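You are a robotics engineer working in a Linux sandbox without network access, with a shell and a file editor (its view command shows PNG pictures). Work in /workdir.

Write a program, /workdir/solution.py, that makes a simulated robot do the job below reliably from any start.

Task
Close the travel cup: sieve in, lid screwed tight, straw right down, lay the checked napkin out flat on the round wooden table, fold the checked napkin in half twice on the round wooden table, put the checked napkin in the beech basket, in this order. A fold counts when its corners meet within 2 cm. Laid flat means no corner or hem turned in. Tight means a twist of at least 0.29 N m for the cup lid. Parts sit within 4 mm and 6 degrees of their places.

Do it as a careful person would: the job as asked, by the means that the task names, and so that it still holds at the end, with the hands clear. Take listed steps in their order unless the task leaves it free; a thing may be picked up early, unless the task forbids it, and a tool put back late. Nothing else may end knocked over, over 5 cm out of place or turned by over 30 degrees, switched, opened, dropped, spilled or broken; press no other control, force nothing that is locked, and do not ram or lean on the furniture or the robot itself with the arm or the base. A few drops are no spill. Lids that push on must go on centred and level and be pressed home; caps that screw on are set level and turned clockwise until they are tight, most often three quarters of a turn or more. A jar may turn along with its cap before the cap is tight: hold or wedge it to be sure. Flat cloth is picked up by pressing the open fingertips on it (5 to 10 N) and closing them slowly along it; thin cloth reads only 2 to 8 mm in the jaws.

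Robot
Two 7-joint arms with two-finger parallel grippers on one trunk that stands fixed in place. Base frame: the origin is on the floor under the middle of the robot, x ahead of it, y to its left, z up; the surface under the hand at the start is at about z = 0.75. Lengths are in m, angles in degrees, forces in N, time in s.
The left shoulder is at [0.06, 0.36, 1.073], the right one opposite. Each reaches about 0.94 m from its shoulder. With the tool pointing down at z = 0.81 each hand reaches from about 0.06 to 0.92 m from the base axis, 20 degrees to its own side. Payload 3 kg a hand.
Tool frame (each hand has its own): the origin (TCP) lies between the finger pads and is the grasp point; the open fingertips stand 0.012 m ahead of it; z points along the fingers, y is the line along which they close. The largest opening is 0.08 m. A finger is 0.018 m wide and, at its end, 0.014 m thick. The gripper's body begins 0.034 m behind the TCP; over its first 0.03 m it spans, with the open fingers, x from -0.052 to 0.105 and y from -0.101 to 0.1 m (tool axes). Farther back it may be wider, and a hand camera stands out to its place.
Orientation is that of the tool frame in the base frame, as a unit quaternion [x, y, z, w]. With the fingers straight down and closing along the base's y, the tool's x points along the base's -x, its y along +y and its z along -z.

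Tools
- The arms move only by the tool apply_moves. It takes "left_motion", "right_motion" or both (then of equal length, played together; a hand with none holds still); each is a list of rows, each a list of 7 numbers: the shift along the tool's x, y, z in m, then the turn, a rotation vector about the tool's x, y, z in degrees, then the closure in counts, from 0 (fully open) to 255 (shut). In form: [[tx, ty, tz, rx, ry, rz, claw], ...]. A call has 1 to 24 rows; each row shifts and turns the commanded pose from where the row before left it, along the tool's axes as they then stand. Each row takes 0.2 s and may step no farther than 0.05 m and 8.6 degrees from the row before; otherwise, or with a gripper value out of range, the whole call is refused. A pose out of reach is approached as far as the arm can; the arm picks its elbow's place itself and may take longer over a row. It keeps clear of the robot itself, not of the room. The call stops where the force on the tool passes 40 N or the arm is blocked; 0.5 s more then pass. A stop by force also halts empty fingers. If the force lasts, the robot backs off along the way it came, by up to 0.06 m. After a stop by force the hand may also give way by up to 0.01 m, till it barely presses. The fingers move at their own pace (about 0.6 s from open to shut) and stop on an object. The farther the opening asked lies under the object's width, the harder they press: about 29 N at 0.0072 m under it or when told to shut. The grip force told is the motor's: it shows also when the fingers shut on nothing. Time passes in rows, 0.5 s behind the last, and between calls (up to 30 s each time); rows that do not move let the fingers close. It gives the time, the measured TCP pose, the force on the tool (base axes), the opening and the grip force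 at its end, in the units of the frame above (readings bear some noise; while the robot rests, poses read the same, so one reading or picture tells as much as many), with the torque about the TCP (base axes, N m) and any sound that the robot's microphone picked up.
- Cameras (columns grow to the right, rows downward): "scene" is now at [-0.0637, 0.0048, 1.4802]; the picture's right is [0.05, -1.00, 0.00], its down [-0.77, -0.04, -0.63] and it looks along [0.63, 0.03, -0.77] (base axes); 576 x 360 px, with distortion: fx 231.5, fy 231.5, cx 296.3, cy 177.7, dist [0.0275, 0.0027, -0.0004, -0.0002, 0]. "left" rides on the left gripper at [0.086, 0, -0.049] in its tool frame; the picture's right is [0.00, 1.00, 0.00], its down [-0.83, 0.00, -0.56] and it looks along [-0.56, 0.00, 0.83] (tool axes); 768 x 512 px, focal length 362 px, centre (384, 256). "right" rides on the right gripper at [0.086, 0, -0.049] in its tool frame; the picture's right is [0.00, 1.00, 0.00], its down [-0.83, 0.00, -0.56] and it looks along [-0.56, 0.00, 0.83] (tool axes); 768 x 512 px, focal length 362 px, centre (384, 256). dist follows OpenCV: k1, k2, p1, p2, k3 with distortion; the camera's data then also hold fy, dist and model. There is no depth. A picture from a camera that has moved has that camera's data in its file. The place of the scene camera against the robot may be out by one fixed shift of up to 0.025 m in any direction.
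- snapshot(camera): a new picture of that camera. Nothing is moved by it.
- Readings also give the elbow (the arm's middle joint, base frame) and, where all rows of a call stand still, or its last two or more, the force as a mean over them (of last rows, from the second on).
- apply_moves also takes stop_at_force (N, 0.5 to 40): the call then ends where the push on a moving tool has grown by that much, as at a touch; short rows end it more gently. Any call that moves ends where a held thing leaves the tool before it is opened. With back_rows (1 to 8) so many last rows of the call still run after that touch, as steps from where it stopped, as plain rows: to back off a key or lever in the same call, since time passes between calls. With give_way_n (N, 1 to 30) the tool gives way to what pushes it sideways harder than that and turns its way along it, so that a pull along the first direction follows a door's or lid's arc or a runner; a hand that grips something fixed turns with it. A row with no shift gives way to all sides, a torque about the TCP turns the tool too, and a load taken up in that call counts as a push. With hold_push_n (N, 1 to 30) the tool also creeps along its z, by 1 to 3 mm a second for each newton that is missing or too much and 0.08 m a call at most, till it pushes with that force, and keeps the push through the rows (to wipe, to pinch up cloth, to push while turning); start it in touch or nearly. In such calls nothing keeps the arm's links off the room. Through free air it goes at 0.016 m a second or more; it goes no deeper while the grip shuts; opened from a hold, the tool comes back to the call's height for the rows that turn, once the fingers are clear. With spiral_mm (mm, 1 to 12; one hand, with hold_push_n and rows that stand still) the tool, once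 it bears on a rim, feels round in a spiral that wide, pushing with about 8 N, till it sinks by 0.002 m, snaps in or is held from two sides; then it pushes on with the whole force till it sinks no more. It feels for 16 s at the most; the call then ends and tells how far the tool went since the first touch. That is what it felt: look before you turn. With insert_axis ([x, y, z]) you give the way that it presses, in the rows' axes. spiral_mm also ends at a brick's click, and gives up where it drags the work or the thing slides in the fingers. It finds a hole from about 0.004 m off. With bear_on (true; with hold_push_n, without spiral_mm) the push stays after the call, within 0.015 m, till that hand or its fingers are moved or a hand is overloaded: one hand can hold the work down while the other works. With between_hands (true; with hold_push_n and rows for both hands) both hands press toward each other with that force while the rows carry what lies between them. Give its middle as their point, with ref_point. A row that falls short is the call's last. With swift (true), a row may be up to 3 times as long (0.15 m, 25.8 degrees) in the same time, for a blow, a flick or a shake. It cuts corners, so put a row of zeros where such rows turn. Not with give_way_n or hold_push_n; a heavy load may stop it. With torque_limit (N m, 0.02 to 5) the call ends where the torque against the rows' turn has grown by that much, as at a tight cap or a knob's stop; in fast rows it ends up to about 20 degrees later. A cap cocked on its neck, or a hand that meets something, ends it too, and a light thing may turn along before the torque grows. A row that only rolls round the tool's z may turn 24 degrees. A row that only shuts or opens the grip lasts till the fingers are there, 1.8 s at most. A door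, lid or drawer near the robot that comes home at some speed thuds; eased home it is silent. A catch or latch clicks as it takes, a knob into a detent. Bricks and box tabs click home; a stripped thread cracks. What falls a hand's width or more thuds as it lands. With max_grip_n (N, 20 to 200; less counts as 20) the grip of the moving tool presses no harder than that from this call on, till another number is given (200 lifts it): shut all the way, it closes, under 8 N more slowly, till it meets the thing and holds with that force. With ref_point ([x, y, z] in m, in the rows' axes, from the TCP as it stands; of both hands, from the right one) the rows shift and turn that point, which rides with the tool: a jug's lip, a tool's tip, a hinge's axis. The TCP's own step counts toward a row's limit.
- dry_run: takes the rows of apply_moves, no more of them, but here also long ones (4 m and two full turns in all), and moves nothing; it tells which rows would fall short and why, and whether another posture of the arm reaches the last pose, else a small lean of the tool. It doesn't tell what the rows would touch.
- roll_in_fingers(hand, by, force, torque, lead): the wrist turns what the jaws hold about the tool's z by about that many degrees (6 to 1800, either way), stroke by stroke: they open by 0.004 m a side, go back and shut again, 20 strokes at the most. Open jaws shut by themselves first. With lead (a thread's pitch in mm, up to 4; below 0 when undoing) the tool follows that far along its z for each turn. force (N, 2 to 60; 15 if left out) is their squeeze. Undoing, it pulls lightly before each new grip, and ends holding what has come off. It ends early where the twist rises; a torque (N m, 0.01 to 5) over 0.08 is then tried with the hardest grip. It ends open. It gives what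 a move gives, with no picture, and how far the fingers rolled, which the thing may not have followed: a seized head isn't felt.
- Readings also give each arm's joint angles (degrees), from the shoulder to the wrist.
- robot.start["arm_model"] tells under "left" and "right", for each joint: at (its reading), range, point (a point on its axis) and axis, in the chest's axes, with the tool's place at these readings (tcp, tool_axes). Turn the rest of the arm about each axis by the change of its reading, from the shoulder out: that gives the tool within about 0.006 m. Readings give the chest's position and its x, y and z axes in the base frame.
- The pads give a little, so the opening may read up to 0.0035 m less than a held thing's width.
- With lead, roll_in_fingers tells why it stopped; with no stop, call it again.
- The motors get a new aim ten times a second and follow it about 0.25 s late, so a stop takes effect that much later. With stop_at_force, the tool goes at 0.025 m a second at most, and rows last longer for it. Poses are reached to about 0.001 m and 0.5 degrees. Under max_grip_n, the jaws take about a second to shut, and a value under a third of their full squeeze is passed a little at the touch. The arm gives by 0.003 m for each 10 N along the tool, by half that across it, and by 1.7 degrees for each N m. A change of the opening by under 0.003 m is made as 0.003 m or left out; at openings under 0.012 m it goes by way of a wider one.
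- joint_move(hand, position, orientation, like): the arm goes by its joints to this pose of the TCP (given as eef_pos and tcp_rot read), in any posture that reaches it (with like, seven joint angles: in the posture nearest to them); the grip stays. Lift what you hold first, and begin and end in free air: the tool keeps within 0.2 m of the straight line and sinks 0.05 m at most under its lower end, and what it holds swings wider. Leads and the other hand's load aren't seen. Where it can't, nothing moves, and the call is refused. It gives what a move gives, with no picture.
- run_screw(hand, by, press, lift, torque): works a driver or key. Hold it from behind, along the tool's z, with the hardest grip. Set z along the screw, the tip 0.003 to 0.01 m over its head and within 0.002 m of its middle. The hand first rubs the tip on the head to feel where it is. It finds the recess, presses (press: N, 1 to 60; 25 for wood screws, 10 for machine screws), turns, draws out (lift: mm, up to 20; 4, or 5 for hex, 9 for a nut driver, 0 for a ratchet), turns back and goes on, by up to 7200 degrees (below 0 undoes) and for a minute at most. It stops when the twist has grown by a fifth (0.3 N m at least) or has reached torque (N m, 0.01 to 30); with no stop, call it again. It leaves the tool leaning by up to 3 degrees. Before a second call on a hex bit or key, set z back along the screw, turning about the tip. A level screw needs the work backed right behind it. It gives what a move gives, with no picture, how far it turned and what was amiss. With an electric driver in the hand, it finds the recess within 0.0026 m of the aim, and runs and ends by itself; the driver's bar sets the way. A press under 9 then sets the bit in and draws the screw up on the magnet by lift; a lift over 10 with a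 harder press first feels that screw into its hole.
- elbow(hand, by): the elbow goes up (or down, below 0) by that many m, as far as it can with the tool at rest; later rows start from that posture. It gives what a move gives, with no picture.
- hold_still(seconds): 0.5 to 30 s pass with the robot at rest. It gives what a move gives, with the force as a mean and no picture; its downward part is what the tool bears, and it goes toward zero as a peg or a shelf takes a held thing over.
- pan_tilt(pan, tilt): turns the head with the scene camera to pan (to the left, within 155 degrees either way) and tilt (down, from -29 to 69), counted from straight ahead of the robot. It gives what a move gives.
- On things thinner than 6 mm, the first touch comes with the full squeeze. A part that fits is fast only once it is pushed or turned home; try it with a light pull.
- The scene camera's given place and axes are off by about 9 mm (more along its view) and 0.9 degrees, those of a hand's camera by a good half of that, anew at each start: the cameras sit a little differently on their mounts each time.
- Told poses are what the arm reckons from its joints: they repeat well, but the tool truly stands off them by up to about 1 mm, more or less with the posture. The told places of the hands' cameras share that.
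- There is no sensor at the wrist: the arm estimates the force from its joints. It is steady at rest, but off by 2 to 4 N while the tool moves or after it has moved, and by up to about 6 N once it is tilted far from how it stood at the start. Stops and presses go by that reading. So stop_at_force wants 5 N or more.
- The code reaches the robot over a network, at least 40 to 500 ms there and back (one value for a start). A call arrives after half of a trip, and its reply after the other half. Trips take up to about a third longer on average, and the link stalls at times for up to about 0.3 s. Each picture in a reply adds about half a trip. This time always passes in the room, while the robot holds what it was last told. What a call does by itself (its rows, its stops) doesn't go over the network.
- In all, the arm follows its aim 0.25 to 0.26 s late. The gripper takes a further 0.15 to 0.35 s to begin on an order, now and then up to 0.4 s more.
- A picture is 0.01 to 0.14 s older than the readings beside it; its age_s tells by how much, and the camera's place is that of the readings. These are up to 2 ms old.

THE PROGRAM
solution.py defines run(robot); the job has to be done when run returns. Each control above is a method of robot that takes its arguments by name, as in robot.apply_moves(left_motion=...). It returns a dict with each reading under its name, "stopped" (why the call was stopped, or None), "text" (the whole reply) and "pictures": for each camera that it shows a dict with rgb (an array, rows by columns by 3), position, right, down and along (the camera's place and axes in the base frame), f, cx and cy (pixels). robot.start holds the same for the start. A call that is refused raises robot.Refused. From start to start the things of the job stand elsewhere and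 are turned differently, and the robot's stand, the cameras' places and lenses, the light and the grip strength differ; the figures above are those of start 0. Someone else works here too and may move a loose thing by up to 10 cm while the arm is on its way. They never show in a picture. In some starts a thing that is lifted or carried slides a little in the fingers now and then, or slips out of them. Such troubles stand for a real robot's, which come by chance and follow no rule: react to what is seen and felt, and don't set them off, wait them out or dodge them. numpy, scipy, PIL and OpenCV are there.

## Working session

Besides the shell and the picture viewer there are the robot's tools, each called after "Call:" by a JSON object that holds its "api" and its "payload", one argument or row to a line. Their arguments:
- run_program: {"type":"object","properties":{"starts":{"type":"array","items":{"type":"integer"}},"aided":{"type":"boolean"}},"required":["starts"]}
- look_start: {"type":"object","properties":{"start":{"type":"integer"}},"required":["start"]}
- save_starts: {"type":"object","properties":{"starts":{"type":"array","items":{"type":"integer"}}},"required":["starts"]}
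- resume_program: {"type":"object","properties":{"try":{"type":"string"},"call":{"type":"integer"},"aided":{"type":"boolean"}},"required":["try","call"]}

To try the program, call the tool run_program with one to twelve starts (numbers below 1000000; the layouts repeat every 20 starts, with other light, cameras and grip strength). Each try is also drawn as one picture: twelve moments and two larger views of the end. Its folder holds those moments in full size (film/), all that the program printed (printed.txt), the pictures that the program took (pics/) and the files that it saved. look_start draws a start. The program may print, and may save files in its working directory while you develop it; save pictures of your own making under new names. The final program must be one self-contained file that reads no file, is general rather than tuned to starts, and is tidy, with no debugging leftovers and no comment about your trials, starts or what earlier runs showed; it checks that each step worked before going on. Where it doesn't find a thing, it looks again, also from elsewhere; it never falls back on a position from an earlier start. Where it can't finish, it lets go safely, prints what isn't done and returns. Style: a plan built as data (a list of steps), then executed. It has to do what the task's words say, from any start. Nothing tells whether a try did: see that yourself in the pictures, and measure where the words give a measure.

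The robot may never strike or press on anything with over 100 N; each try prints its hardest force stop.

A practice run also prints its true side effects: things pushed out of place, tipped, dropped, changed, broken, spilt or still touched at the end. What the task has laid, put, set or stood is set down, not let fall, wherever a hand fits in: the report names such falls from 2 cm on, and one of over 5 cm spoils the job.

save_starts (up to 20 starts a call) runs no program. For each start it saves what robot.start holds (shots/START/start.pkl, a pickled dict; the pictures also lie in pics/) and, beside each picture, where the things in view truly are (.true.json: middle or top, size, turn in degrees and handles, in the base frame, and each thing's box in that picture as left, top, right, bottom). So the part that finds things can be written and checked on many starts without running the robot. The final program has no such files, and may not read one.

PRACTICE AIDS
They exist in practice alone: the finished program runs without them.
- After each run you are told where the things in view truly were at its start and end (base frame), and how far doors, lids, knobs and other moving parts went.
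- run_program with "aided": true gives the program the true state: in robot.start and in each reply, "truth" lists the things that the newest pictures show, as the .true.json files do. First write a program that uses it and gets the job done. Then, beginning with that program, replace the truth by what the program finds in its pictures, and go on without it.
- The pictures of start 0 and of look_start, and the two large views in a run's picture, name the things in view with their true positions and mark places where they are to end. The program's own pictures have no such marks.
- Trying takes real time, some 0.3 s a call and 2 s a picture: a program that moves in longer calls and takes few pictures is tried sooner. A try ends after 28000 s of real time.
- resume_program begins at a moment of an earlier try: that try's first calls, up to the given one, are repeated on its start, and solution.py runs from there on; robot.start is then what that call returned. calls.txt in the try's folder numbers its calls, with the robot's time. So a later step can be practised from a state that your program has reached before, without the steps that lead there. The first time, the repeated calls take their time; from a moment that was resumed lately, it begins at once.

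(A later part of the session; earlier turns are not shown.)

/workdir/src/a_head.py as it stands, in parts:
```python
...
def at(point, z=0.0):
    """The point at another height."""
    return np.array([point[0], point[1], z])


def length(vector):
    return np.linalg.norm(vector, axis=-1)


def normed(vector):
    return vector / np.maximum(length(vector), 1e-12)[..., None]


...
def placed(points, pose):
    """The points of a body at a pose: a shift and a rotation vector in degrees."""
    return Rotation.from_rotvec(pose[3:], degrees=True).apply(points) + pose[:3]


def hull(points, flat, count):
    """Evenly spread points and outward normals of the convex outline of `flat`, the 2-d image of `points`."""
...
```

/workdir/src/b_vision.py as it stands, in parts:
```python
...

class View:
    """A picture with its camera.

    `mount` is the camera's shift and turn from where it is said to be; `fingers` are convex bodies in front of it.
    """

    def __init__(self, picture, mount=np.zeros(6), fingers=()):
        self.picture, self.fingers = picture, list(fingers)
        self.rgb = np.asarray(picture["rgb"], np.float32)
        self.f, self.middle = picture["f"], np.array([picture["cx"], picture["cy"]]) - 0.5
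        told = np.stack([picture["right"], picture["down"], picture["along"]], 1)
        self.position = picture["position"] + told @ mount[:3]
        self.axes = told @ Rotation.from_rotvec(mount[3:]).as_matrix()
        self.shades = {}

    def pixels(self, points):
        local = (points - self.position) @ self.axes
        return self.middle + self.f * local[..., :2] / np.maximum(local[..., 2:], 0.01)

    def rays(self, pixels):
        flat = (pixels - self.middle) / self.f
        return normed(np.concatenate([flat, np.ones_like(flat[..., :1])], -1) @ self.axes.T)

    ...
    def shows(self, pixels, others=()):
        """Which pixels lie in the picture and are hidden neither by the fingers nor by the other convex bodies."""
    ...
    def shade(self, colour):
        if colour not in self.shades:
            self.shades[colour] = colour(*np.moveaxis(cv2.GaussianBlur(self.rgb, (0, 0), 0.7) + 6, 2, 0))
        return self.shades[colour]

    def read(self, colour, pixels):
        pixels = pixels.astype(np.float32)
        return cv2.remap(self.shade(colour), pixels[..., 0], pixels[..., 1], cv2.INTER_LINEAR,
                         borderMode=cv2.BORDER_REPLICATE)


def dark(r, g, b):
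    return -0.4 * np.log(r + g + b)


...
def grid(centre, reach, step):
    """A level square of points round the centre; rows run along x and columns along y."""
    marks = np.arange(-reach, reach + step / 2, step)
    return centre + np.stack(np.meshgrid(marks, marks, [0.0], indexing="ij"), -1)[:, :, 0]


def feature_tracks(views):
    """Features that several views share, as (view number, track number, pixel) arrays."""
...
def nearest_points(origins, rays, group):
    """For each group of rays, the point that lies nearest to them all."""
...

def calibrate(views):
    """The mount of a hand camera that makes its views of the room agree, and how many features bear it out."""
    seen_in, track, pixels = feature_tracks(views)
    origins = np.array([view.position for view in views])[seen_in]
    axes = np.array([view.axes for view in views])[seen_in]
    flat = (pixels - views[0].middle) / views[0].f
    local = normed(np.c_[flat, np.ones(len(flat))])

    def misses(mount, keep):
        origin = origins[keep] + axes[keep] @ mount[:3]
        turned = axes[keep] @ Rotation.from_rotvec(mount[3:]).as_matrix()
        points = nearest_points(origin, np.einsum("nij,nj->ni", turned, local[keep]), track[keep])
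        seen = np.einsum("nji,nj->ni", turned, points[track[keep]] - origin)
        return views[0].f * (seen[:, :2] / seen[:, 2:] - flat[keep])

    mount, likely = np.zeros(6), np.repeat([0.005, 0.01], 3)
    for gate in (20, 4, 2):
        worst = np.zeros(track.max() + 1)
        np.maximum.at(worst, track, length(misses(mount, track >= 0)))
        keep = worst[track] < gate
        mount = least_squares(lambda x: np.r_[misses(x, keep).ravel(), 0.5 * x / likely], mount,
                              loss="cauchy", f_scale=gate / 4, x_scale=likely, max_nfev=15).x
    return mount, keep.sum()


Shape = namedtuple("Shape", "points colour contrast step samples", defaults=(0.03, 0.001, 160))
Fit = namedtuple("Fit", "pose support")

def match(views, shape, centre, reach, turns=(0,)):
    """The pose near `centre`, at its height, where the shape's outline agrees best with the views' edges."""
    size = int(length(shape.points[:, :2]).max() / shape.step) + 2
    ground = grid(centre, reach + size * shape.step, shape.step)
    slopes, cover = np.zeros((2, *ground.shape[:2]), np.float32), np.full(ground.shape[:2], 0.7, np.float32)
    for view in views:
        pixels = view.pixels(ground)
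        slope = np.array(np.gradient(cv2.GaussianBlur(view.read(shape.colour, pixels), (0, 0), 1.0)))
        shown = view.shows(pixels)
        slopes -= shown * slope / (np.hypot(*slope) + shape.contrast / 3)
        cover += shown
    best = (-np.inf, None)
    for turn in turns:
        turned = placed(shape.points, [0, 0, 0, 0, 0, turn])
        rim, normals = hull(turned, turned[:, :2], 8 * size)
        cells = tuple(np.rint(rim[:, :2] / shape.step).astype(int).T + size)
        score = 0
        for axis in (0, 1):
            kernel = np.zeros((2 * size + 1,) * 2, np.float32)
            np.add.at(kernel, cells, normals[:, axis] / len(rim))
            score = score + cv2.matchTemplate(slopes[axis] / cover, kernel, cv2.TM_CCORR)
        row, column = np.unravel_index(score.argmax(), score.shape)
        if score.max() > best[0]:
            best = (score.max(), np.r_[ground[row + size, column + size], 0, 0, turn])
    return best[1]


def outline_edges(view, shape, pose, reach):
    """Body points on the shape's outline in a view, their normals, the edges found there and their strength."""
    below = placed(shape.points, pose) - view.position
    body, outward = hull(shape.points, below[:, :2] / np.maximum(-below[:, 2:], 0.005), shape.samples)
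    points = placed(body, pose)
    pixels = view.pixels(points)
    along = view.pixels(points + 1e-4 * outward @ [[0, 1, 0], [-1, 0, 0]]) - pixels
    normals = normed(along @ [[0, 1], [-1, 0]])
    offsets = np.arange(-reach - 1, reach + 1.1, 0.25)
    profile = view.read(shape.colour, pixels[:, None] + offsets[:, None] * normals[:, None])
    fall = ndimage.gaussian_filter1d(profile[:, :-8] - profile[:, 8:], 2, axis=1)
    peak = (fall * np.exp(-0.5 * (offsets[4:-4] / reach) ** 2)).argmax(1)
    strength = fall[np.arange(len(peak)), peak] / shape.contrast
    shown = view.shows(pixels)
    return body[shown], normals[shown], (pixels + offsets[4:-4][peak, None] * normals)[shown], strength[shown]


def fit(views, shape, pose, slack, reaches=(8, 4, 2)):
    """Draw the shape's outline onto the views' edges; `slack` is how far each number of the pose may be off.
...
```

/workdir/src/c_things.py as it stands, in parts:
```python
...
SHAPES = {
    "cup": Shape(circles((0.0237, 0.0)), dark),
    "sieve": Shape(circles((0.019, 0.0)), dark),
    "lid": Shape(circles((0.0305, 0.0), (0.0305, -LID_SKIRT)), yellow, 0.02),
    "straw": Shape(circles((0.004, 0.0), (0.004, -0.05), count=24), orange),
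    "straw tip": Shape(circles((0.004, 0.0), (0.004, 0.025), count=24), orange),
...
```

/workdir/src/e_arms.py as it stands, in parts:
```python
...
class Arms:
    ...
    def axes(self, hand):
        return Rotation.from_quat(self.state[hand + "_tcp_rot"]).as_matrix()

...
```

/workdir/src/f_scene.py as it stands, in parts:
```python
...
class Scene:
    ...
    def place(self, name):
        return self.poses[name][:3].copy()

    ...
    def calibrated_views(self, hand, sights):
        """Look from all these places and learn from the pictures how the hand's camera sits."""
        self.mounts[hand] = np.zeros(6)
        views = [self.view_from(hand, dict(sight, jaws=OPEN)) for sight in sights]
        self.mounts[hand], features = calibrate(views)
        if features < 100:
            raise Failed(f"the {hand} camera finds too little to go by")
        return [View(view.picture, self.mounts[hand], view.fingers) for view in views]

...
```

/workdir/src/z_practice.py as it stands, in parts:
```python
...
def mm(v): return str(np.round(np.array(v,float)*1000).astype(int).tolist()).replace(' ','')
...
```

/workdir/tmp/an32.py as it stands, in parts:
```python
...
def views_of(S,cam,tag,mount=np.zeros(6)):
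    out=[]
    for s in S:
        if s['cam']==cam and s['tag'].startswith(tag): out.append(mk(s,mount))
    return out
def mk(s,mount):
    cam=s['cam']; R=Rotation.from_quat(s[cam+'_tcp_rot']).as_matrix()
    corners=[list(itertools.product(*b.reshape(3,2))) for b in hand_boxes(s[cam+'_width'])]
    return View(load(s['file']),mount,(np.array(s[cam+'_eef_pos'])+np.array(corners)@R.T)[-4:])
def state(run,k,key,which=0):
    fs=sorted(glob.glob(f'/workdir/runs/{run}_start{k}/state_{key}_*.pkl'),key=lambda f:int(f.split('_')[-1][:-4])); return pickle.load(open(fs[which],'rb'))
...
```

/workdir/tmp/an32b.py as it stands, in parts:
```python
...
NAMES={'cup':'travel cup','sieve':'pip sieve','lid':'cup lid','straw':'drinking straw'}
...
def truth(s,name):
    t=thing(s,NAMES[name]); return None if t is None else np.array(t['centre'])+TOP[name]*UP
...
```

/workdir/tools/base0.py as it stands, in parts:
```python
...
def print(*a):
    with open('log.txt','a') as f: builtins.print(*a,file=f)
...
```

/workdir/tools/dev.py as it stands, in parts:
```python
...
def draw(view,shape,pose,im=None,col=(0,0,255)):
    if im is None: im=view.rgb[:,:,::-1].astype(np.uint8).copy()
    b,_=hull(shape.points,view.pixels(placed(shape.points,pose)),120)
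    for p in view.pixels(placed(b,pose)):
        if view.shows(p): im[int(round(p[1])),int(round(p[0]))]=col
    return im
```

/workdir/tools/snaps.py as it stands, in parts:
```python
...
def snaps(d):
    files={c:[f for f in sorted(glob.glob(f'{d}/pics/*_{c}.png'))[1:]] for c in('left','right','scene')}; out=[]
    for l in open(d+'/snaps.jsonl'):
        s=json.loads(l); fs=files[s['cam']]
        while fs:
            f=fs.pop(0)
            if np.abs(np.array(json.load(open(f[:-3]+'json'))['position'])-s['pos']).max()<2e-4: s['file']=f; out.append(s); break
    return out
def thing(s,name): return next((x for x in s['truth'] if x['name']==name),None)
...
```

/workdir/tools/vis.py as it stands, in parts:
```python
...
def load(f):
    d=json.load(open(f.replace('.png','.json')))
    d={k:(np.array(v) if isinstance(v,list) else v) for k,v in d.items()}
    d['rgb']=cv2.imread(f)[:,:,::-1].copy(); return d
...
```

View /workdir/tmp/m.png

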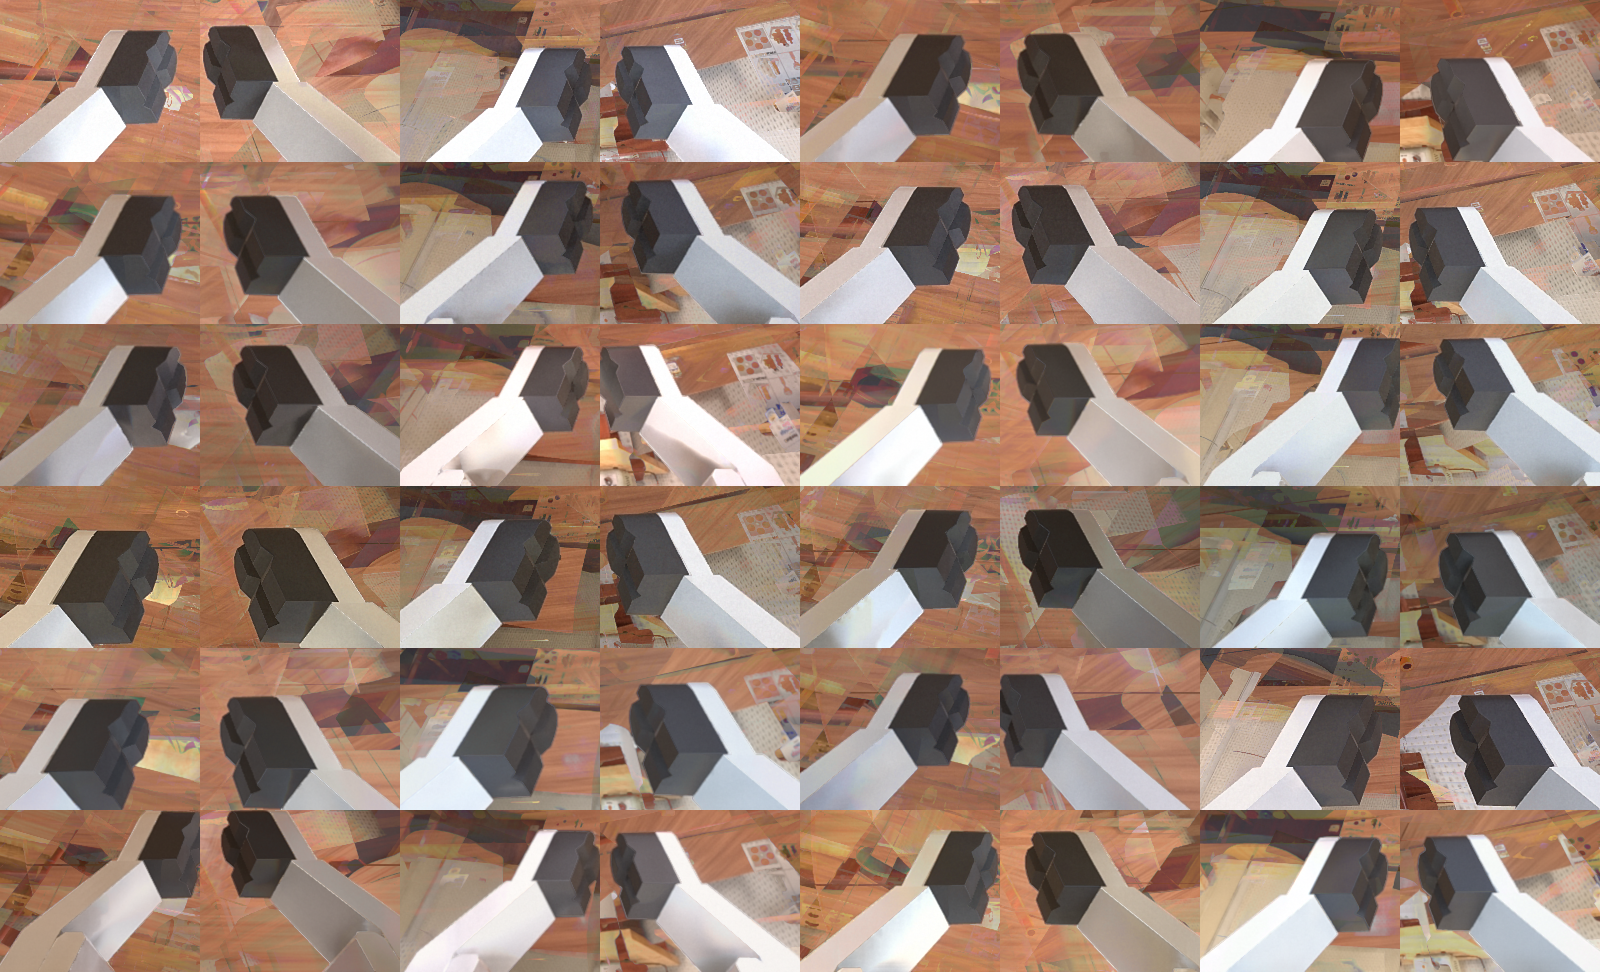

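```bash
cd /workdir; cat > tmp/fing2.py <<'E'
import sys; sys.path.insert(0,"/workdir/tmp")
from an32b import *
def pads(V):
    red=np.percentile([v.rgb[...,0] for v in V],70,axis=0).astype(np.uint8); out=[]
    for side in(-1,1):
        c=384+side*210; win=red[340:,c-110:c+110]
        lo,hi=np.percentile(win,[5,55]); m=cv2.morphologyEx((win<(lo+hi)/2).astype(np.uint8),cv2.MORPH_OPEN,np.ones((5,5)))
        lab,n=ndimage.label(m); big=lab==1+np.bincount(lab.ravel())[1:].argmax(); r,cc=np.nonzero(big)
        out.append(np.c_[cc+c-110,r+340])
    return out
def true_mount(S,m0):
    first=[s for s in S if s['cam']=='right' and s['tag'].startswith(('calib','hover<pick<seat','expect<pick<seat','seat'))]
    items=[]; keys={}
    for s in first:
        for name in('cup','sieve','lid'):
            T=truth(s,name)
            if T is None or T[2]>.88 or thing(s,NAMES[name])['tilt']: continue
            if name=='cup' and (truth(s,'sieve') is None or .85<truth(s,'sieve')[2]<.9): continue
            v=mk(s,m0); p=v.pixels(T)
            if not(20<p[0]<748 and 20<p[1]<490): continue
            f=fit([v],SHAPES[name],np.r_[T,0,0,0],[.004,.004,.004,0,0,0],(16,8,4,2))
            if f.support[0]<.8: continue
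            b,n,found,st=outline_edges(v,SHAPES[name],f.pose,2); ok=st>1
            key=keys.setdefault((name,*T.round(4)),len(keys)); items.append((s,key,T,b[ok][::3],n[ok][::3],found[ok][::3],v.picture))
    def res(x):
        r=[]
        for s,key,T,b,n,found,pic in items:
            told=np.stack([pic['right'],pic['down'],pic['along']],1); pos=pic['position']+told@x[:3]; ax=told@Rotation.from_rotvec(x[3:6]).as_matrix()
            loc=(b+T+x[6+3*key:9+3*key]-pos)@ax; px=np.array([pic['cx'],pic['cy']])-.5+pic['f']*loc[:,:2]/loc[:,2:]
            r.append(((px-found)*n).sum(1))
        return np.r_[np.concatenate(r),x[6:]/.0003]
    sol=least_squares(res,np.r_[m0,np.zeros(3*len(keys))],loss='cauchy',x_scale=.005)
    return sol.x[:6],np.std(sol.fun),len(items)
if __name__=='__main__':
    D={}
    for k in K21:
        S=snaps(f'/workdir/runs/032_start{k}'); st=state('032',k,'sieve')['scene']
        for cam in('right','left'):
            V=views_of(S,cam,'calib'); m=st['mounts'][cam]; t=None
            if cam=='right':
                t,e,n=true_mount(S,m); print(k,'true',mm(t[:3]),np.degrees(t[3:]).round(2),'diff',mm(m[:3]-t[:3]),np.degrees(m[3:]-t[3:]).round(2),round(e,2),n,V[0].f,V[0].middle)
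            s=[s for s in S if s['cam']==cam][0]
            D[k,cam]=dict(pads=pads(V),m=m,t=t,pic={a:b for a,b in V[0].picture.items() if a!='rgb'},pos=np.array(s[cam+'_eef_pos']),R=Rotation.from_quat(s[cam+'_tcp_rot']).as_matrix())
    pickle.dump(D,open('/workdir/tmp/fing.pkl','wb'))
E
python3 tmp/fing2.py
```

```text
0 true [3.8,-0.8,-4.2] [ 0.24 -0.18  0.82] diff [0.6,-1.1,0.1] [-0.17 -0.08  0.05] 0.7 42 362.5 [383.5 255.5]
1 true [1.6,-0.8,3.0] [-0.18 -0.05  0.18] diff [0.3,0.1,0.7] [ 0.06 -0.03 -0.01] 0.54 22 362.5 [383.5 255.5]
2 true [-0.4,-1.5,2.0] [ 0.05 -0.07 -0.04] diff [-0.2,1.3,-0.5] [ 0.12  0.05 -0.05] 3.81 25 362.5 [383.5 255.5]
3 true [3.7,0.6,2.3] [-0.49 -0.34  0.37] diff [-0.2,-1.7,0.5] [-0.23  0.05  0.  ] 3.9 24 362.5 [383.5 255.5]
4 true [-2.7,2.5,2.9] [ 0.24 -0.07  0.32] diff [0.8,0.4,-0.8] [-0.01 -0.07 -0.16] 0.83 32 362.5 [383.5 255.5]
5 true [-1.9,-0.5,-4.0] [-0.16  0.61  0.71] diff [-0.1,0.8,-0.6] [ 0.08  0.03 -0.01] 4.14 23 362.5 [383.5 255.5]
6 true [1.9,0.8,12.7] [ 0.05 -0.35  0.44] diff [0.3,-6.8,-1.5] [-1.09 -0.01 -0.11] 0.66 50 362.5 [383.5 255.5]
8 true [0.6,2.0,1.2] [0.27 0.01 0.04] diff [0.5,-0.3,-0.5] [-0.05 -0.07  0.02] 3.1 25 362.5 [383.5 255.5]
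9 true [3.4,-0.9,10.2] [0.1  0.26 0.38] diff [0.5,0.4,-0.6] [-0.04 -0.06  0.02] 0.72 32 362.5 [383.5 255.5]
10 true [6.1,-0.8,-4.9] [ 0.03 -0.46  0.03] diff [0.1,-0.8,-0.3] [-0.12  0.02 -0.01] 3.51 25 362.5 [383.5 255.5]
14 true [-3.2,3.8,-8.6] [-0.51 -0.38  0.19] diff [-0.1,-0.1,0.3] [-0.02  0.05 -0.05] 2.97 26 362.5 [383.5 255.5]
15 true [-3.1,1.8,-4.4] [ 0.45 -0.07 -0.08] diff [-0.4,-1.5,1.3] [-0.17  0.06 -0.05] 3.58 23 362.5 [383.5 255.5]
```

```bash
cd /workdir; cat > tmp/fing3.py <<'E'
import sys; sys.path.insert(0,"/workdir/tmp")
from an32b import *
D=pickle.load(open('/workdir/tmp/fing.pkl','rb'))
DIRS=np.array([[0,-1],[.87,-.5],[.8,.6],[-1,0],[.64,-.77]])
def resid(d,m,V):
    pic=dict(d['pic'],rgb=np.zeros((1,1,3))); v=View(pic,m); out=[]
    for side,P in zip((-1,1),d['pads']):
        px=v.pixels(d['pos']+(V*[1,side,1])@d['R'].T); dirs=DIRS*[side,1]
        out.append(np.percentile(P@dirs.T,99.8,axis=0)-(px@dirs.T).max(0))
    return np.concatenate(out)
def model(x): return np.array([[.009,x[0],x[1]],[.009,x[2],x[3]],[0,x[4],.003]])
R=[d for (k,c),d in D.items() if c=='right']
sol=least_squares(lambda x:np.concatenate([resid(d,d['t'],model(x)) for d in R]),[.05,.012,.054,-.009,.04],x_scale=.001,loss='cauchy',f_scale=2)
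V=model(sol.x); print(V*1000)
for (k,c),d in D.items():
    print(k,c[0],resid(d,d['t'] if c=='right' else d['m'],V).round(1))
E
python3 tmp/fing3.py
```

```text
[[ 9.     47.734   8.9851]
 [ 9.     49.496  -5.1998]
 [ 0.     36.3198  3.    ]]
0 r [-1.7  1.5  4.2 -1.9  1.2 -1.3 -0.3  3.7  0.5 -0.9]
0 l [ 0.9 -0.3 -1.9 32.2 -0.9  1.3  2.8  1.3 -0.4  2.3]
1 r [ 1.9  2.3  0.2 -1.5  3.8  1.5  1.5 -0.  -0.   1.9]
1 l [17.3 27.7 -9.6  4.2 27.9  4.9  0.8 -5.8  1.9  3.1]
2 r [ 3.4  0.6 -3.1  1.   2.5  4.2  2.5 -2.5  0.   4.1]
2 l [-4.   2.3 10.3 26.6  0.1 -4.2  0.4  9.9 -1.6  0. ]
3 r [ 1.2 -0.1 -0.9  0.4  2.2  0.9 -3.  -2.6  3.2 -1.3]
3 l [  8.7   0.6 -10.8   4.6   3.2   8.2   3.   -7.7   2.    4.9]
4 r [  2.2   3.9   1.3 -19.5   4.7   0.7  -4.4  -4.    4.9  -0.4]
4 l [ 40.7 133.1  41.4 -54.5 113.6  18.9   9.6   2.6  14.3   9.4]
5 r [ 0.3  2.   1.7 -2.1  1.2  0.  -1.9  0.5  1.7 -0.1]
5 l [-1.9  2.7  6.4 12.   0.2  0.3 -5.8 -2.9  5.7 -1.6]
6 r [-1.4 -6.4 -3.6  5.8 -1.9 -0.2 -5.1 -3.5  4.2 -1.4]
6 l [ 45.7 104.5  -0.9  -0.4  98.7   2.4  -2.9  -2.5   2.9  -0.4]
8 r [ 0.9 -2.7 -1.6  2.6  0.3  1.4  2.9  2.1 -2.3  3.7]
8 l [-10.3   3.1  19.2  -6.3  -2.4  -9.6  -1.3  15.6  -2.6  -2.8]
9 r [-0.3  2.7  5.7 -2.7  4.  -0.8 -5.  -3.3  4.7 -2.8]
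9 l [48.7 92.4 -2.2  1.9 90.2  2.2 -1.6 -2.5  1.8  2. ]
10 r [-4.2 -1.1  5.9 -0.7 -0.7 -3.1  0.3  6.  -1.3 -2.5]
10 l [ 7.1  5.7 -2.9 14.6  6.9  6.1 -1.1 -6.5  5.   4.4]
14 r [-3.6 -2.5  5.  -0.1 -3.4 -3.4  0.4  8.2 -2.3 -0.1]
14 l [ 5.8  2.6 -3.8 23.8  3.7  6.1  0.4 -4.9  3.6  2.9]
15 r [-2.6 -1.5  4.1 -0.1 -1.8 -3.2 -1.1  4.9  0.1 -0.4]
15 l [ 9.1  2.4 -7.8  2.5  5.   7.4  2.5 -5.7  1.8  5.7]
```

```bash
cd /workdir; cat > tmp/fing4.py <<'E'
import sys; sys.path.insert(0,"/workdir/tmp")
from an32b import *
D=pickle.load(open('/workdir/tmp/fing.pkl','rb'))
for (k,c),d in D.items():
    S=snaps(f'/workdir/runs/032_start{k}'); V=views_of(S,c,'calib'); d['med']=np.median([v.rgb for v in V],0).astype(np.uint8); d['max']=np.max([v.rgb for v in V],0).astype(np.uint8)
pickle.dump(D,open('/workdir/tmp/fing.pkl','wb'))
ims=[cv2.resize(np.hstack([D[k,c][w][370:,110:250],D[k,c][w][370:,520:660]]),None,fx=2.8,fy=2.8,interpolation=cv2.INTER_CUBIC) for k,c in((2,'right'),(4,'left')) for w in('med','max')]
cv2.imwrite('tmp/m.png',np.vstack([np.hstack(ims[:2]),np.hstack(ims[2:])])[:,:,::-1])
E
python3 tmp/fing4.py
```

```text
(no output)
```

View /workdir/tmp/m.png

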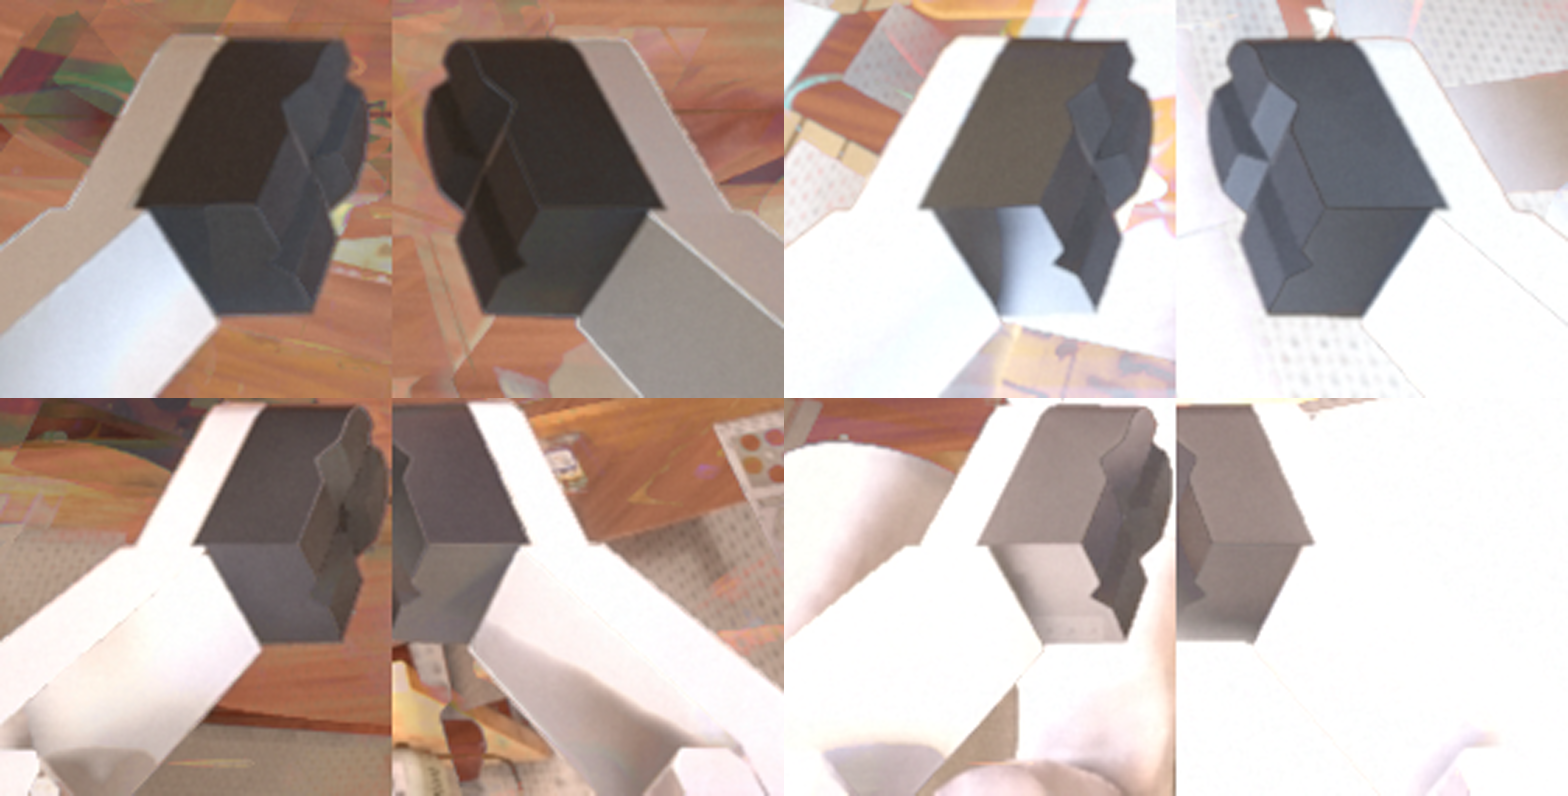

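```bash
cd /workdir; cat > tmp/fing5.py <<'E'
import sys; sys.path.insert(0,"/workdir/tmp")
from an32b import *
D=pickle.load(open('/workdir/tmp/fing.pkl','rb'))
# polygon from start 2 right (right finger in picture), zoom 2.8
P=np.array([[452,41],[572,41],[664,207],[580,316],[487,316],[428,160],[427,100]],float); P=(P-[392,0]+.5)/2.8-.5+[520,370]
d=D[2,'right']; v=View(dict(d['pic'],rgb=d['med']),d['t'])
mid=P.mean(0); ray=v.rays(mid)@d['R']; o=(v.position-d['pos'])@d['R']; X=o+ray*(0.001-o[2])/ray[2]; depth=((d['pos']+d['R']@X)-v.position)@v.axes[:,2]
print('mid',mid,X*1000,depth); PO=((P-mid)*depth/v.f); print((PO*1000).round(1).tolist())
def found(d,PO,depth):
    shade=dark(*np.moveaxis(cv2.GaussianBlur(d['med'].astype(np.float32),(0,0),1.2)+6,2,0))
    sl=np.array(np.gradient(shade))[::-1]; sl=(-sl/(np.hypot(*sl)+.01)).astype(np.float32); out=[]
    for side in(-1,1):
        best=(-9,)
        for sc in np.arange(.82,1.22,.02):
            poly=PO*[side,1]*362.5/depth*sc; rim,n=hull(poly,poly,400); size=70; cells=tuple(np.rint(rim[:,::-1]).astype(int).T+size); score=0
            for a in(0,1):
                kern=np.zeros((2*size+1,)*2,np.float32); np.add.at(kern,cells,n[:,a]/400)
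                score=score+cv2.filter2D(sl[a][300:],-1,kern,borderType=cv2.BORDER_CONSTANT)
            c=384+side*200; w=score[60:190,c-90:c+90]; r,cc=np.unravel_index(w.argmax(),w.shape)
            best=max(best,(w.max(),cc+c-90,r+360,sc))
        out.append(best)
    return np.array(out)
for d in D.values(): d['f']=found(d,PO,depth)
def res(d,m,X):
    v=View(dict(d['pic'],rgb=np.zeros((1,1,3))),m); return (d['f'][:,1:3]-v.pixels(d['pos']+(X*[[1,-1,1],[1,1,1]])@d['R'].T)).ravel()
R=[d for (k,c),d in D.items() if c=='right']
X=least_squares(lambda X:np.concatenate([res(d,d['t'],X) for d in R]),X,x_scale=.001).x; print(X*1000)
for (k,c),d in D.items(): print(k,c[0],d['f'][:,[0,3]].round(2).ravel(),res(d,d['t'] if c=='right' else d['m'],X).round(1))
E
python3 tmp/fing5.py
```

```text
mid [563.8622 429.9337] [ 4.2094 42.2041  1.    ] 0.08570876130438855
[[-5.4, -10.8], [4.8, -10.8], [12.5, 3.2], [5.4, 12.4], [-2.4, 12.4], [-7.4, -0.7], [-7.5, -5.8]]
[-0.4818 43.9795  2.7275]
0 r [0.77 0.94 0.75 0.92] [-2.1  1.2 -1.5  1.2]
0 l [0.67 0.92 0.63 0.92] [ 3.8 -0.6  0.5 -2.1]
1 r [0.82 1.   0.82 1.  ] [-2.6 -1.7  0.9 -1.5]
1 l [0.67 1.02 0.61 1.04] [ 5.3 -3.5 -0.8 -4. ]
2 r [0.79 0.98 0.85 0.98] [ 0.8 -4.   1.1 -4.8]
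2 l [0.64 0.92 0.78 0.94] [-3.1  3.8  2.9  3.8]
3 r [0.82 1.   0.8  0.98] [-0.9 -1.6 -4.4 -0.8]
3 l [0.71 0.94 0.69 0.92] [ 5.1 -7.5 -3.6 -9.2]
4 r [0.7  0.98 0.81 1.  ] [-3.2 -2.5 -2.8 -2.2]
4 l [0.72 0.84 0.55 0.82] [ 4.1 -8.9  1.9 -9.4]
5 r [0.71 0.9  0.79 0.9 ] [ 0.2 -1.2 -1.4 -0.9]
5 l [0.57 0.84 0.77 0.92] [-2.  -3.1 -3.6 -1. ]
6 r [0.78 1.16 0.8  1.16] [ 1.8  1.4 -1.8  0.6]
6 l [0.69 1.04 0.69 1.  ] [-1.8 -2.2 -4.4 -2.3]
8 r [0.8  0.98 0.82 0.98] [ 2.2 -1.3  1.6 -2.9]
8 l [0.79 1.02 0.78 1.04] [-7.7 12.8  6.3 11.9]
9 r [0.69 1.16 0.82 1.12] [-6.5  2.9 -3.7  1.4]
9 l [0.72 1.14 0.8  1.12] [-1.7 -0.5 -0.1 -2.1]
10 r [0.82 0.92 0.68 0.9 ] [-2.3  3.8 -0.6  3.5]
10 l [0.74 1.12 0.79 1.14] [-1.6 -6.2 -1.1 -4.5]
14 r [0.66 0.86 0.77 0.88] [2.2 3.1 2.6 2.5]
14 l [0.59 0.82 0.69 0.84] [ 2.2 -9.4 -4.2 -7.9]
15 r [0.7  0.92 0.81 0.92] [0.9 2.5 0.8 2.1]
15 l [0.77 0.92 0.79 0.94] [ 3.  -8.8 -1.6 -8.5]
```

```bash
cd /workdir; python3 - <<'E'
import re
p='src/b_vision.py'; s=open(p).read()
old=s[s.index('def calibrate(views):'):s.index('Shape = namedtuple')]
new='''def edge_slopes(shade, contrast):
    """The direction in which a shade falls at each cell, cut short where it falls only a little."""
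    slopes = np.array(np.gradient(cv2.GaussianBlur(shade, (0, 0), 1.0)))
    return -slopes / (np.hypot(*slopes) + contrast / 3)


def best_outline(slopes, outlines):
    """Which of the convex outlines, given in cells about their middle, lies best on edges, and at which cell."""
    size, best = int(max(length(outline).max() for outline in outlines)) + 2, (-np.inf, 0, None)
    for index, outline in enumerate(outlines):
        rim, normals = hull(outline, outline, 8 * size)
        score = 0
        for axis in (0, 1):
            kernel = np.zeros((2 * size + 1,) * 2, np.float32)
            np.add.at(kernel, tuple(np.rint(rim).astype(int).T + size), normals[:, axis] / len(rim))
            score = score + cv2.filter2D(np.float32(slopes[axis]), -1, kernel, borderType=cv2.BORDER_CONSTANT)
        if score.max() > best[0]:
            best = (score.max(), index, np.unravel_index(score.argmax(), score.shape))
    return best[1:]


def pad_pixels(views, pads):
    """Where the pads of the open fingers show in a hand camera's pictures."""
    still = View(dict(views[0].picture, rgb=np.median([view.rgb for view in views], 0)))
    slopes, found = edge_slopes(still.shade(dark), 0.03), []
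    for column, row in still.pixels(pads).astype(int):
        outline = PAD_OUTLINE * (1, np.sign(column - still.middle[0]))
        window = slopes[:, row - 120:, column - 140:column + 140]
        _, cell = best_outline(window, [scale * outline for scale in np.arange(0.76, 1.3, 0.02)])
        found.append((column - 140 + cell[1], row - 120 + cell[0]))
    return np.array(found)


def calibrate(views, pads):
    """The mount of a hand camera that makes its views of the room agree, and how many features bear it out.

    `pads` are the places of the hand's finger pads at the first view.
    """
    seen_in, track, pixels = feature_tracks(views)
    origins = np.array([view.position for view in views])[seen_in]
    axes = np.array([view.axes for view in views])[seen_in]
    flat = (pixels - views[0].middle) / views[0].f
    local, pads_seen = normed(np.c_[flat, np.ones(len(flat))]), pad_pixels(views, pads)

    def misses(mount, keep):
        origin = origins[keep] + axes[keep] @ mount[:3]
        turned = axes[keep] @ Rotation.from_rotvec(mount[3:]).as_matrix()
        points = nearest_points(origin, np.einsum("nij,nj->ni", turned, local[keep]), track[keep])
        seen = np.einsum("nji,nj->ni", turned, points[track[keep]] - origin)
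        return views[0].f * (seen[:, :2] / seen[:, 2:] - flat[keep])

    def near_misses(mount):
        return np.r_[(View(views[0].picture, mount).pixels(pads) - pads_seen).ravel(), mount / likely]

    likely = np.repeat([0.005, 0.01], 3)
    mount = least_squares(near_misses, np.zeros(6), x_scale=likely).x
    for gate in (20, 4, 2):
        worst = np.zeros(track.max() + 1)
        np.maximum.at(worst, track, length(misses(mount, track >= 0)))
        keep = worst[track] < gate
        mount = least_squares(lambda x: np.r_[misses(x, keep).ravel(), np.tile(near_misses(x), 100) / 10], mount,
                              loss="cauchy", f_scale=gate / 4, x_scale=likely, max_nfev=15).x
    return mount, keep.sum()


'''
s=s.replace(old,new)
s=s.replace('''class View:''','''# The middles of the open fingers' pads in the tool's axes, and the right one's outline in pixel rows and columns.
PAD_PLACES = np.array([[-0.0005, -0.044, 0.0027], [-0.0005, 0.044, 0.0027]])
PAD_OUTLINE = np.array([[-46, -23], [-46, 20], [14, 53], [52, 23], [52, -10], [-3, -31], [-25, -32]])


class View:''',1)
s=s.replace('self.rgb = np.asarray(picture["rgb"], np.float32)','self.rgb = np.asarray(picture["rgb"])').replace('cv2.GaussianBlur(self.rgb, (0, 0), 0.7) + 6','cv2.GaussianBlur(np.float32(self.rgb), (0, 0), 0.7) + 6')
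s=s.replace('''            self.shades[colour] = colour(*np.moveaxis(cv2.GaussianBlur(np.float32(self.rgb), (0, 0), 0.7) + 6, 2, 0))''','''            smooth = cv2.GaussianBlur(np.float32(self.rgb), (0, 0), 0.7)
            self.shades[colour] = colour(*np.moveaxis(smooth + 6, 2, 0))''')
old=s[s.index('def match(views'):s.index('def outline_edges')]
new='''def match(views, shape, centre, reach, turns=(0,)):
    """The pose near `centre`, at its height, where the shape's outline agrees best with the views' edges."""
    ground = grid(centre, reach + length(shape.points[:, :2]).max(), shape.step)
    slopes, cover = 0, 0.7
    for view in views:
        pixels = view.pixels(ground)
        shown = view.shows(pixels)
        slopes, cover = slopes + shown * edge_slopes(view.read(shape.colour, pixels), shape.contrast), cover + shown
    outlines = [placed(shape.points, [0, 0, 0, 0, 0, turn])[:, :2] / shape.step for turn in turns]
    index, cell = best_outline(slopes / cover, outlines)
    return np.r_[ground[cell], 0, 0, turns[index]]


'''
s=s.replace(old,new); open(p,'w').write(s)
p='src/f_scene.py'; s=open(p).read()
s=s.replace('''        self.mounts[hand], features = calibrate(views)''','''        pads = self.arms.place(hand) + PAD_PLACES @ self.arms.axes(hand).T
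        self.mounts[hand], features = calibrate(views[::-1], pads)''')
open(p,'w').write(s)
E
cat > tmp/cal3.py <<'E'
import sys; sys.path.insert(0,"/workdir/tmp")
from an32b import *
D=pickle.load(open('/workdir/tmp/fing.pkl','rb')); M={}
for (k,c),d in D.items():
    S=snaps(f'/workdir/runs/032_start{k}'); V=views_of(S,c,'calib'); t0=time.time()
    m,n=calibrate(V,d['pos']+PAD_PLACES@d['R'].T); ref=d['t'] if c=='right' else d['m']; M[k,c]=m
    print(k,c[0],n,'diff',mm(m[:3]-ref[:3]),np.degrees(m[3:]-ref[3:]).round(2),round(time.time()-t0,1))
pickle.dump(M,open('/workdir/tmp/mounts32.pkl','wb'))
E
python3 tmp/cal3.py
```

```text
0 r 902 diff [0.7,-0.5,-0.0] [-0.09 -0.09  0.05] 2.0
0 l 774 diff [-0.6,-0.1,-0.9] [-0.03  0.06 -0.02] 1.3
1 r 884 diff [0.2,0.4,0.2] [ 0.07 -0.01 -0.03] 1.9
1 l 787 diff [-0.7,-0.0,-1.5] [-0.02  0.09 -0.06] 1.3
2 r 1168 diff [-0.3,1.2,-0.2] [ 0.13  0.07 -0.05] 1.9
2 l 679 diff [-0.0,-0.2,1.6] [ 0.02  0.03 -0.04] 1.3
3 r 929 diff [0.5,0.0,-0.5] [-0.04 -0.04 -0.03] 2.0
3 l 513 diff [-0.1,0.9,-2.5] [ 0.02 -0.01  0.01] 1.3
4 r 1179 diff [0.8,0.5,-0.3] [ 0.02 -0.07 -0.16] 2.0
4 l 539 diff [-1.4,2.0,-1.0] [ 0.04  0.24 -0.21] 1.3
5 r 1056 diff [0.3,0.2,-0.4] [ 0.01 -0.01 -0.02] 2.0
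5 l 579 diff [1.0,0.4,-0.4] [ 0.03 -0.14  0.05] 1.3
6 r 985 diff [-0.2,-0.9,-0.6] [-0.21  0.04 -0.05] 2.0
6 l 663 diff [1.2,0.3,-0.5] [ 0.02 -0.19  0.12] 1.3
8 r 1119 diff [-0.2,0.2,-0.5] [0.   0.02 0.03] 2.0
8 l 686 diff [0.5,-1.5,3.4] [-0.   -0.07  0.06] 1.3
9 r 1096 diff [1.2,-0.5,0.4] [-0.1  -0.15  0.02] 2.0
9 l 689 diff [0.3,0.3,0.2] [ 0.03 -0.07  0.05] 1.4
10 r 994 diff [0.3,-1.2,0.4] [-0.14 -0.01 -0.02] 2.0
10 l 665 diff [0.2,1.1,-0.1] [ 0.06  0.02 -0.06] 1.3
14 r 1252 diff [-0.6,-0.7,0.4] [-0.1   0.11 -0.03] 2.1
14 l 890 diff [-0.0,1.7,-1.7] [ 0.05  0.05 -0.09] 1.3
15 r 1108 diff [-0.4,-0.7,0.4] [-0.12  0.06 -0.05] 2.1
15 l 1013 diff [-0.3,1.5,-1.6] [ 0.05  0.05 -0.04] 1.4
```

```bash
cd /workdir; for k in 1 8 3; do echo == $k; awk '/STEP put the straw/{f=1} /STEP lay the napkin/{f=0} f' runs/032_start$k/log.txt | grep -v "^ \|^Trace\|^$\|^<run" | sed 's/<_run_code//;s/<_run_module_as_main//;s/cup\[[^]]*\] //;s/sieve\[[^]]*\] //' | cut -c1-170 | head -32; done
```

```text
== 1
STEP put the straw right down 106
#107 t192 travel<hover<pick r[702,-61,984] F[0,0,1] T0.08 w0.0403 g0 
#108 PIC right hover<pick<insert_straw straw[711,-56,849] lid[612,-142,883]
#109 t194 travel<pick<insert_straw r[709,-58,969] F[1,0,0] T-0.03 w0.0403 g0 
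#110 PIC right expect<pick<insert_straw straw[711,-56,849] lid[612,-142,883]
SAY Could not put the straw right down: the straw has moved
#111 t197 let_go r[709,-58,980] F[0,-1,1] T-0.08 w0.0799 g0 
STEP put the straw right down 111
#112 t198 travel<hover<pick r[701,-63,984] F[1,0,2] T-0.03 w0.04 g0 
#113 PIC right hover<pick<insert_straw straw[711,-56,849] lid[612,-142,883]
#114 t202 travel<search<hover r[623,-99,1172] F[0,0,1] T0.03 w0.04 g0 
#115 PIC right search<hover<pick straw[711,-56,849] lid[612,-142,883]
#116 t206 travel<hover<pick r[700,-62,984] F[1,1,0] T0.04 w0.04 g0 
#117 PIC right hover<pick<insert_straw straw[711,-56,849] lid[612,-142,883]
#118 t208 travel<pick<insert_straw r[709,-58,969] F[1,0,1] T-0.03 w0.04 g0 
#119 PIC right expect<pick<insert_straw straw[711,-56,849] lid[612,-142,883]
SAY Could not put the straw right down: the straw has moved
#120 t211 let_go r[709,-58,980] F[1,0,0] T0.06 w0.0799 g0 
STEP put the straw right down 120
#121 t212 travel<hover<pick r[700,-63,984] F[1,2,1] T-0.04 w0.04 g0 
#122 PIC right hover<pick<insert_straw straw[711,-56,849] lid[612,-142,883]
#123 t216 travel<search<hover r[623,-99,1173] F[1,1,0] T0.07 w0.04 g0 
#124 PIC right search<hover<pick straw[711,-56,849] lid[612,-142,883]
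#125 t220 travel<hover<pick r[699,-61,985] F[1,0,0] T0.07 w0.04 g0 
#126 PIC right hover<pick<insert_straw straw[711,-56,849] lid[612,-142,883]
#127 t222 travel<pick<insert_straw r[710,-57,969] F[1,0,0] T-0.03 w0.04 g0 
#128 PIC right expect<pick<insert_straw straw[711,-56,849] lid[612,-142,883]
SAY Could not put the straw right down: the straw has moved
#129 t225 let_go r[710,-57,980] F[1,0,-1] T-0.02 w0.0799 g0 
SAY undone 1 t 225
#130 t230 park_left l[458,129,1026] F[0,2,-1] T-0.04 w0.0799 g0 
#131 t234 park_left l[370,201,1080] F[0,0,0] T-0.08 w0.0799 g0 
== 8
STEP put the straw right down 115
#116 t232 travel<hover<pick r[710,-55,985] F[1,0,-2] T0.0 w0.04 g0 
#117 PIC right hover<pick<insert_straw straw[711,-56,849] lid[611,-139,883]
#118 t237 travel<search<hover r[683,-61,1174] F[-2,-1,0] T-0.05 w0.04 g0 
#119 PIC right search<hover<pick straw[711,-56,849] lid[611,-139,883]
#120 t241 travel<hover<pick r[710,-56,985] F[2,0,0] T-0.06 w0.04 g0 
#121 PIC right hover<pick<insert_straw straw[711,-56,849] lid[611,-139,883]
#122 t245 travel<search<hover r[682,-60,1174] F[0,-1,0] T-0.04 w0.04 g0 
#123 PIC right search<hover<pick straw[711,-56,849] lid[611,-139,883]
#124 t250 travel<search<hover r[699,-105,1211] F[-2,-1,-1] T0.11 w0.04 g0 
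#125 PIC right search<hover<pick straw[711,-56,849] lid[611,-139,883]
#126 t256 travel<search<hover r[569,-150,1320] F[-2,0,2] T0.0 w0.04 g0 
#127 PIC right search<hover<pick straw[711,-56,849] lid[611,-139,883]
#128 t261 travel<hover<pick r[708,-56,985] F[0,0,1] T0.08 w0.04 g0 
#129 PIC right hover<pick<insert_straw straw[711,-56,849] lid[611,-139,883]
#130 t264 travel<pick<insert_straw r[711,-60,970] F[1,-1,2] T0.11 w0.04 g0 
#131 PIC right expect<pick<insert_straw straw[711,-56,849] lid[611,-139,883]
SAY Could not put the straw right down: the straw has moved
#132 t266 let_go r[710,-60,981] F[1,0,-2] T0.04 w0.08 g0 
STEP put the straw right down 132
#133 t268 travel<hover<pick r[710,-60,985] F[1,-1,-1] T0.04 w0.04 g0 
#134 PIC right hover<pick<insert_straw straw[711,-56,849] lid[611,-139,883]
#135 t272 travel<search<hover r[684,-64,1174] F[-1,0,-2] T0.0 w0.04 g0 
#136 PIC right search<hover<pick straw[711,-56,849] lid[611,-139,883]
#137 t277 travel<search<hover r[699,-108,1211] F[1,-1,0] T-0.02 w0.04 g0 
#138 PIC right search<hover<pick straw[711,-56,849] lid[611,-139,883]
#139 t283 travel<search<hover r[570,-154,1318] F[0,-1,0] T-0.06 w0.04 g0 
#140 PIC right search<hover<pick straw[711,-56,849] lid[611,-139,883]
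#141 t288 travel<hover<pick r[708,-58,984] F[-2,0,0] T0.04 w0.04 g0 
#142 PIC right hover<pick<insert_straw straw[711,-56,849] lid[611,-139,883]
#143 t292 travel<search<hover r[682,-63,1173] F[0,-1,-1] T-0.06 w0.04 g0 
#144 PIC right search<hover<pick straw[711,-56,849] lid[611,-139,883]
== 3
STEP put the straw right down 108
#109 t224 travel<hover<pick r[710,-56,984] F[1,-2,-1] T-0.01 w0.0399 g0 
#110 PIC right hover<pick<insert_straw straw[711,-56,849] lid[610,-140,883]
#111 t226 travel<pick<insert_straw r[710,-59,968] F[1,-1,1] T0.03 w0.0399 g0 
#112 PIC right expect<pick<insert_straw straw[711,-56,849] lid[610,-140,883]
#113 t230 pick<insert_straw r[711,-59,924] F[3,0,2] T0.14 w0.0399 g0 
#114 PIC right expect<pick<insert_straw straw[711,-56,849] lid[610,-140,883]
#115 t234 pick<insert_straw r[711,-59,925] F[2,0,2] T0.13 w0.0074 g21 
#116 t235 pick<insert_straw r[710,-58,970] F[2,0,-2] T0.0 w0.0074 g21 
#117 t238 insert_straw r[664,-96,1098] F[1,-1,1] T-0.14 w0.0074 g21 
#118 t239 aim_straw<insert_straw l[472,-116,934] F[0,1,-1] T-0.38 w0.08 g0 r[610,-140,1097] F[1,-1,-1] T-0.03 w0.0074 g21 
#119 PIC left straw_tip<aim_straw<insert_straw straw[610,-137,1022] lid[610,-140,883]
#120 PIC right straw_tip<aim_straw<insert_straw straw[610,-137,1022] lid[610,-140,883]
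#121 t242 aim_straw<insert_straw r[610,-143,1098] F[0,1,-2] T0.06 w0.0074 g20 
#122 PIC left straw_tip<aim_straw<insert_straw straw[611,-140,1022] lid[610,-140,883]
#123 PIC right straw_tip<aim_straw<insert_straw straw[611,-140,1022] lid[610,-140,883]
#124 t245 lower<insert_straw r[610,-143,1060] F[2,-1,1] T0.14 w0.0074 g21 
#125 PIC right expect<insert_straw straw[611,-140,985] lid[610,-140,883]
#126 t252 lower<insert_straw r[611,-143,929] F[-1,-1,2] T0.05 w0.0074 g20 stopped in row 15 (right hand): the force on the tool changed by as much as was asked
#127 t254 release<insert_straw r[611,-143,929] F[0,-1,2] T0.05 w0.0395 g0 
#128 t255 release<insert_straw r[610,-144,989] F[-1,-1,1] T-0.05 w0.0395 g0 
#129 PIC right is_straw_down straw[610,-140,853] lid[610,-140,883]
SAY Could not put the straw right down: it does not look right
#130 t258 let_go r[610,-144,988] F[-1,0,0] T-0.05 w0.0794 g0 
STEP put the straw right down 130
#131 t260 travel<hover<pick r[610,-141,988] F[1,-2,1] T-0.03 w0.0507 g0 
#132 PIC right hover<pick<insert_straw straw[610,-140,853] lid[610,-140,883]
#133 t263 travel<pick<insert_straw r[610,-143,973] F[0,-1,1] T-0.07 w0.0399 g0 
#134 PIC right expect<pick<insert_straw straw[610,-140,853] lid[610,-140,883]
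SAY Could not put the straw right down: the straw has moved
#135 t266 let_go r[610,-143,980] F[1,-1,0] T-0.15 w0.08 g0 
STEP put the straw right down 135
```

```bash
cd /workdir; cat > tmp/st1.py <<'E'
import sys; sys.path.insert(0,"/workdir/tmp")
from an32b import *
M=pickle.load(open('/workdir/tmp/mounts32.pkl','rb')); ims=[]
for k in (1,2,8,3):
    S=snaps(f'/workdir/runs/032_start{k}')
    L=[s for s in S if 'insert_straw' in s['tag'] and s['tag'].startswith(('hover','expect'))][:2] if k!=3 else [s for s in S if s['tag'].startswith(('is_straw','straw_tip'))][-3:]
    for s in L:
        v=mk(s,M[k,s['cam']]); T=truth(s,'straw'); im=draw(v,SHAPES['straw'],np.r_[T,0,0,0]); ims.append(cv2.resize(im,None,fx=.68,fy=.68))
cv2.imwrite('tmp/m.png',np.vstack([np.hstack(ims[i:i+3]) for i in(0,3,6)]))
E
python3 tmp/st1.py
```

```text
(no output)
```

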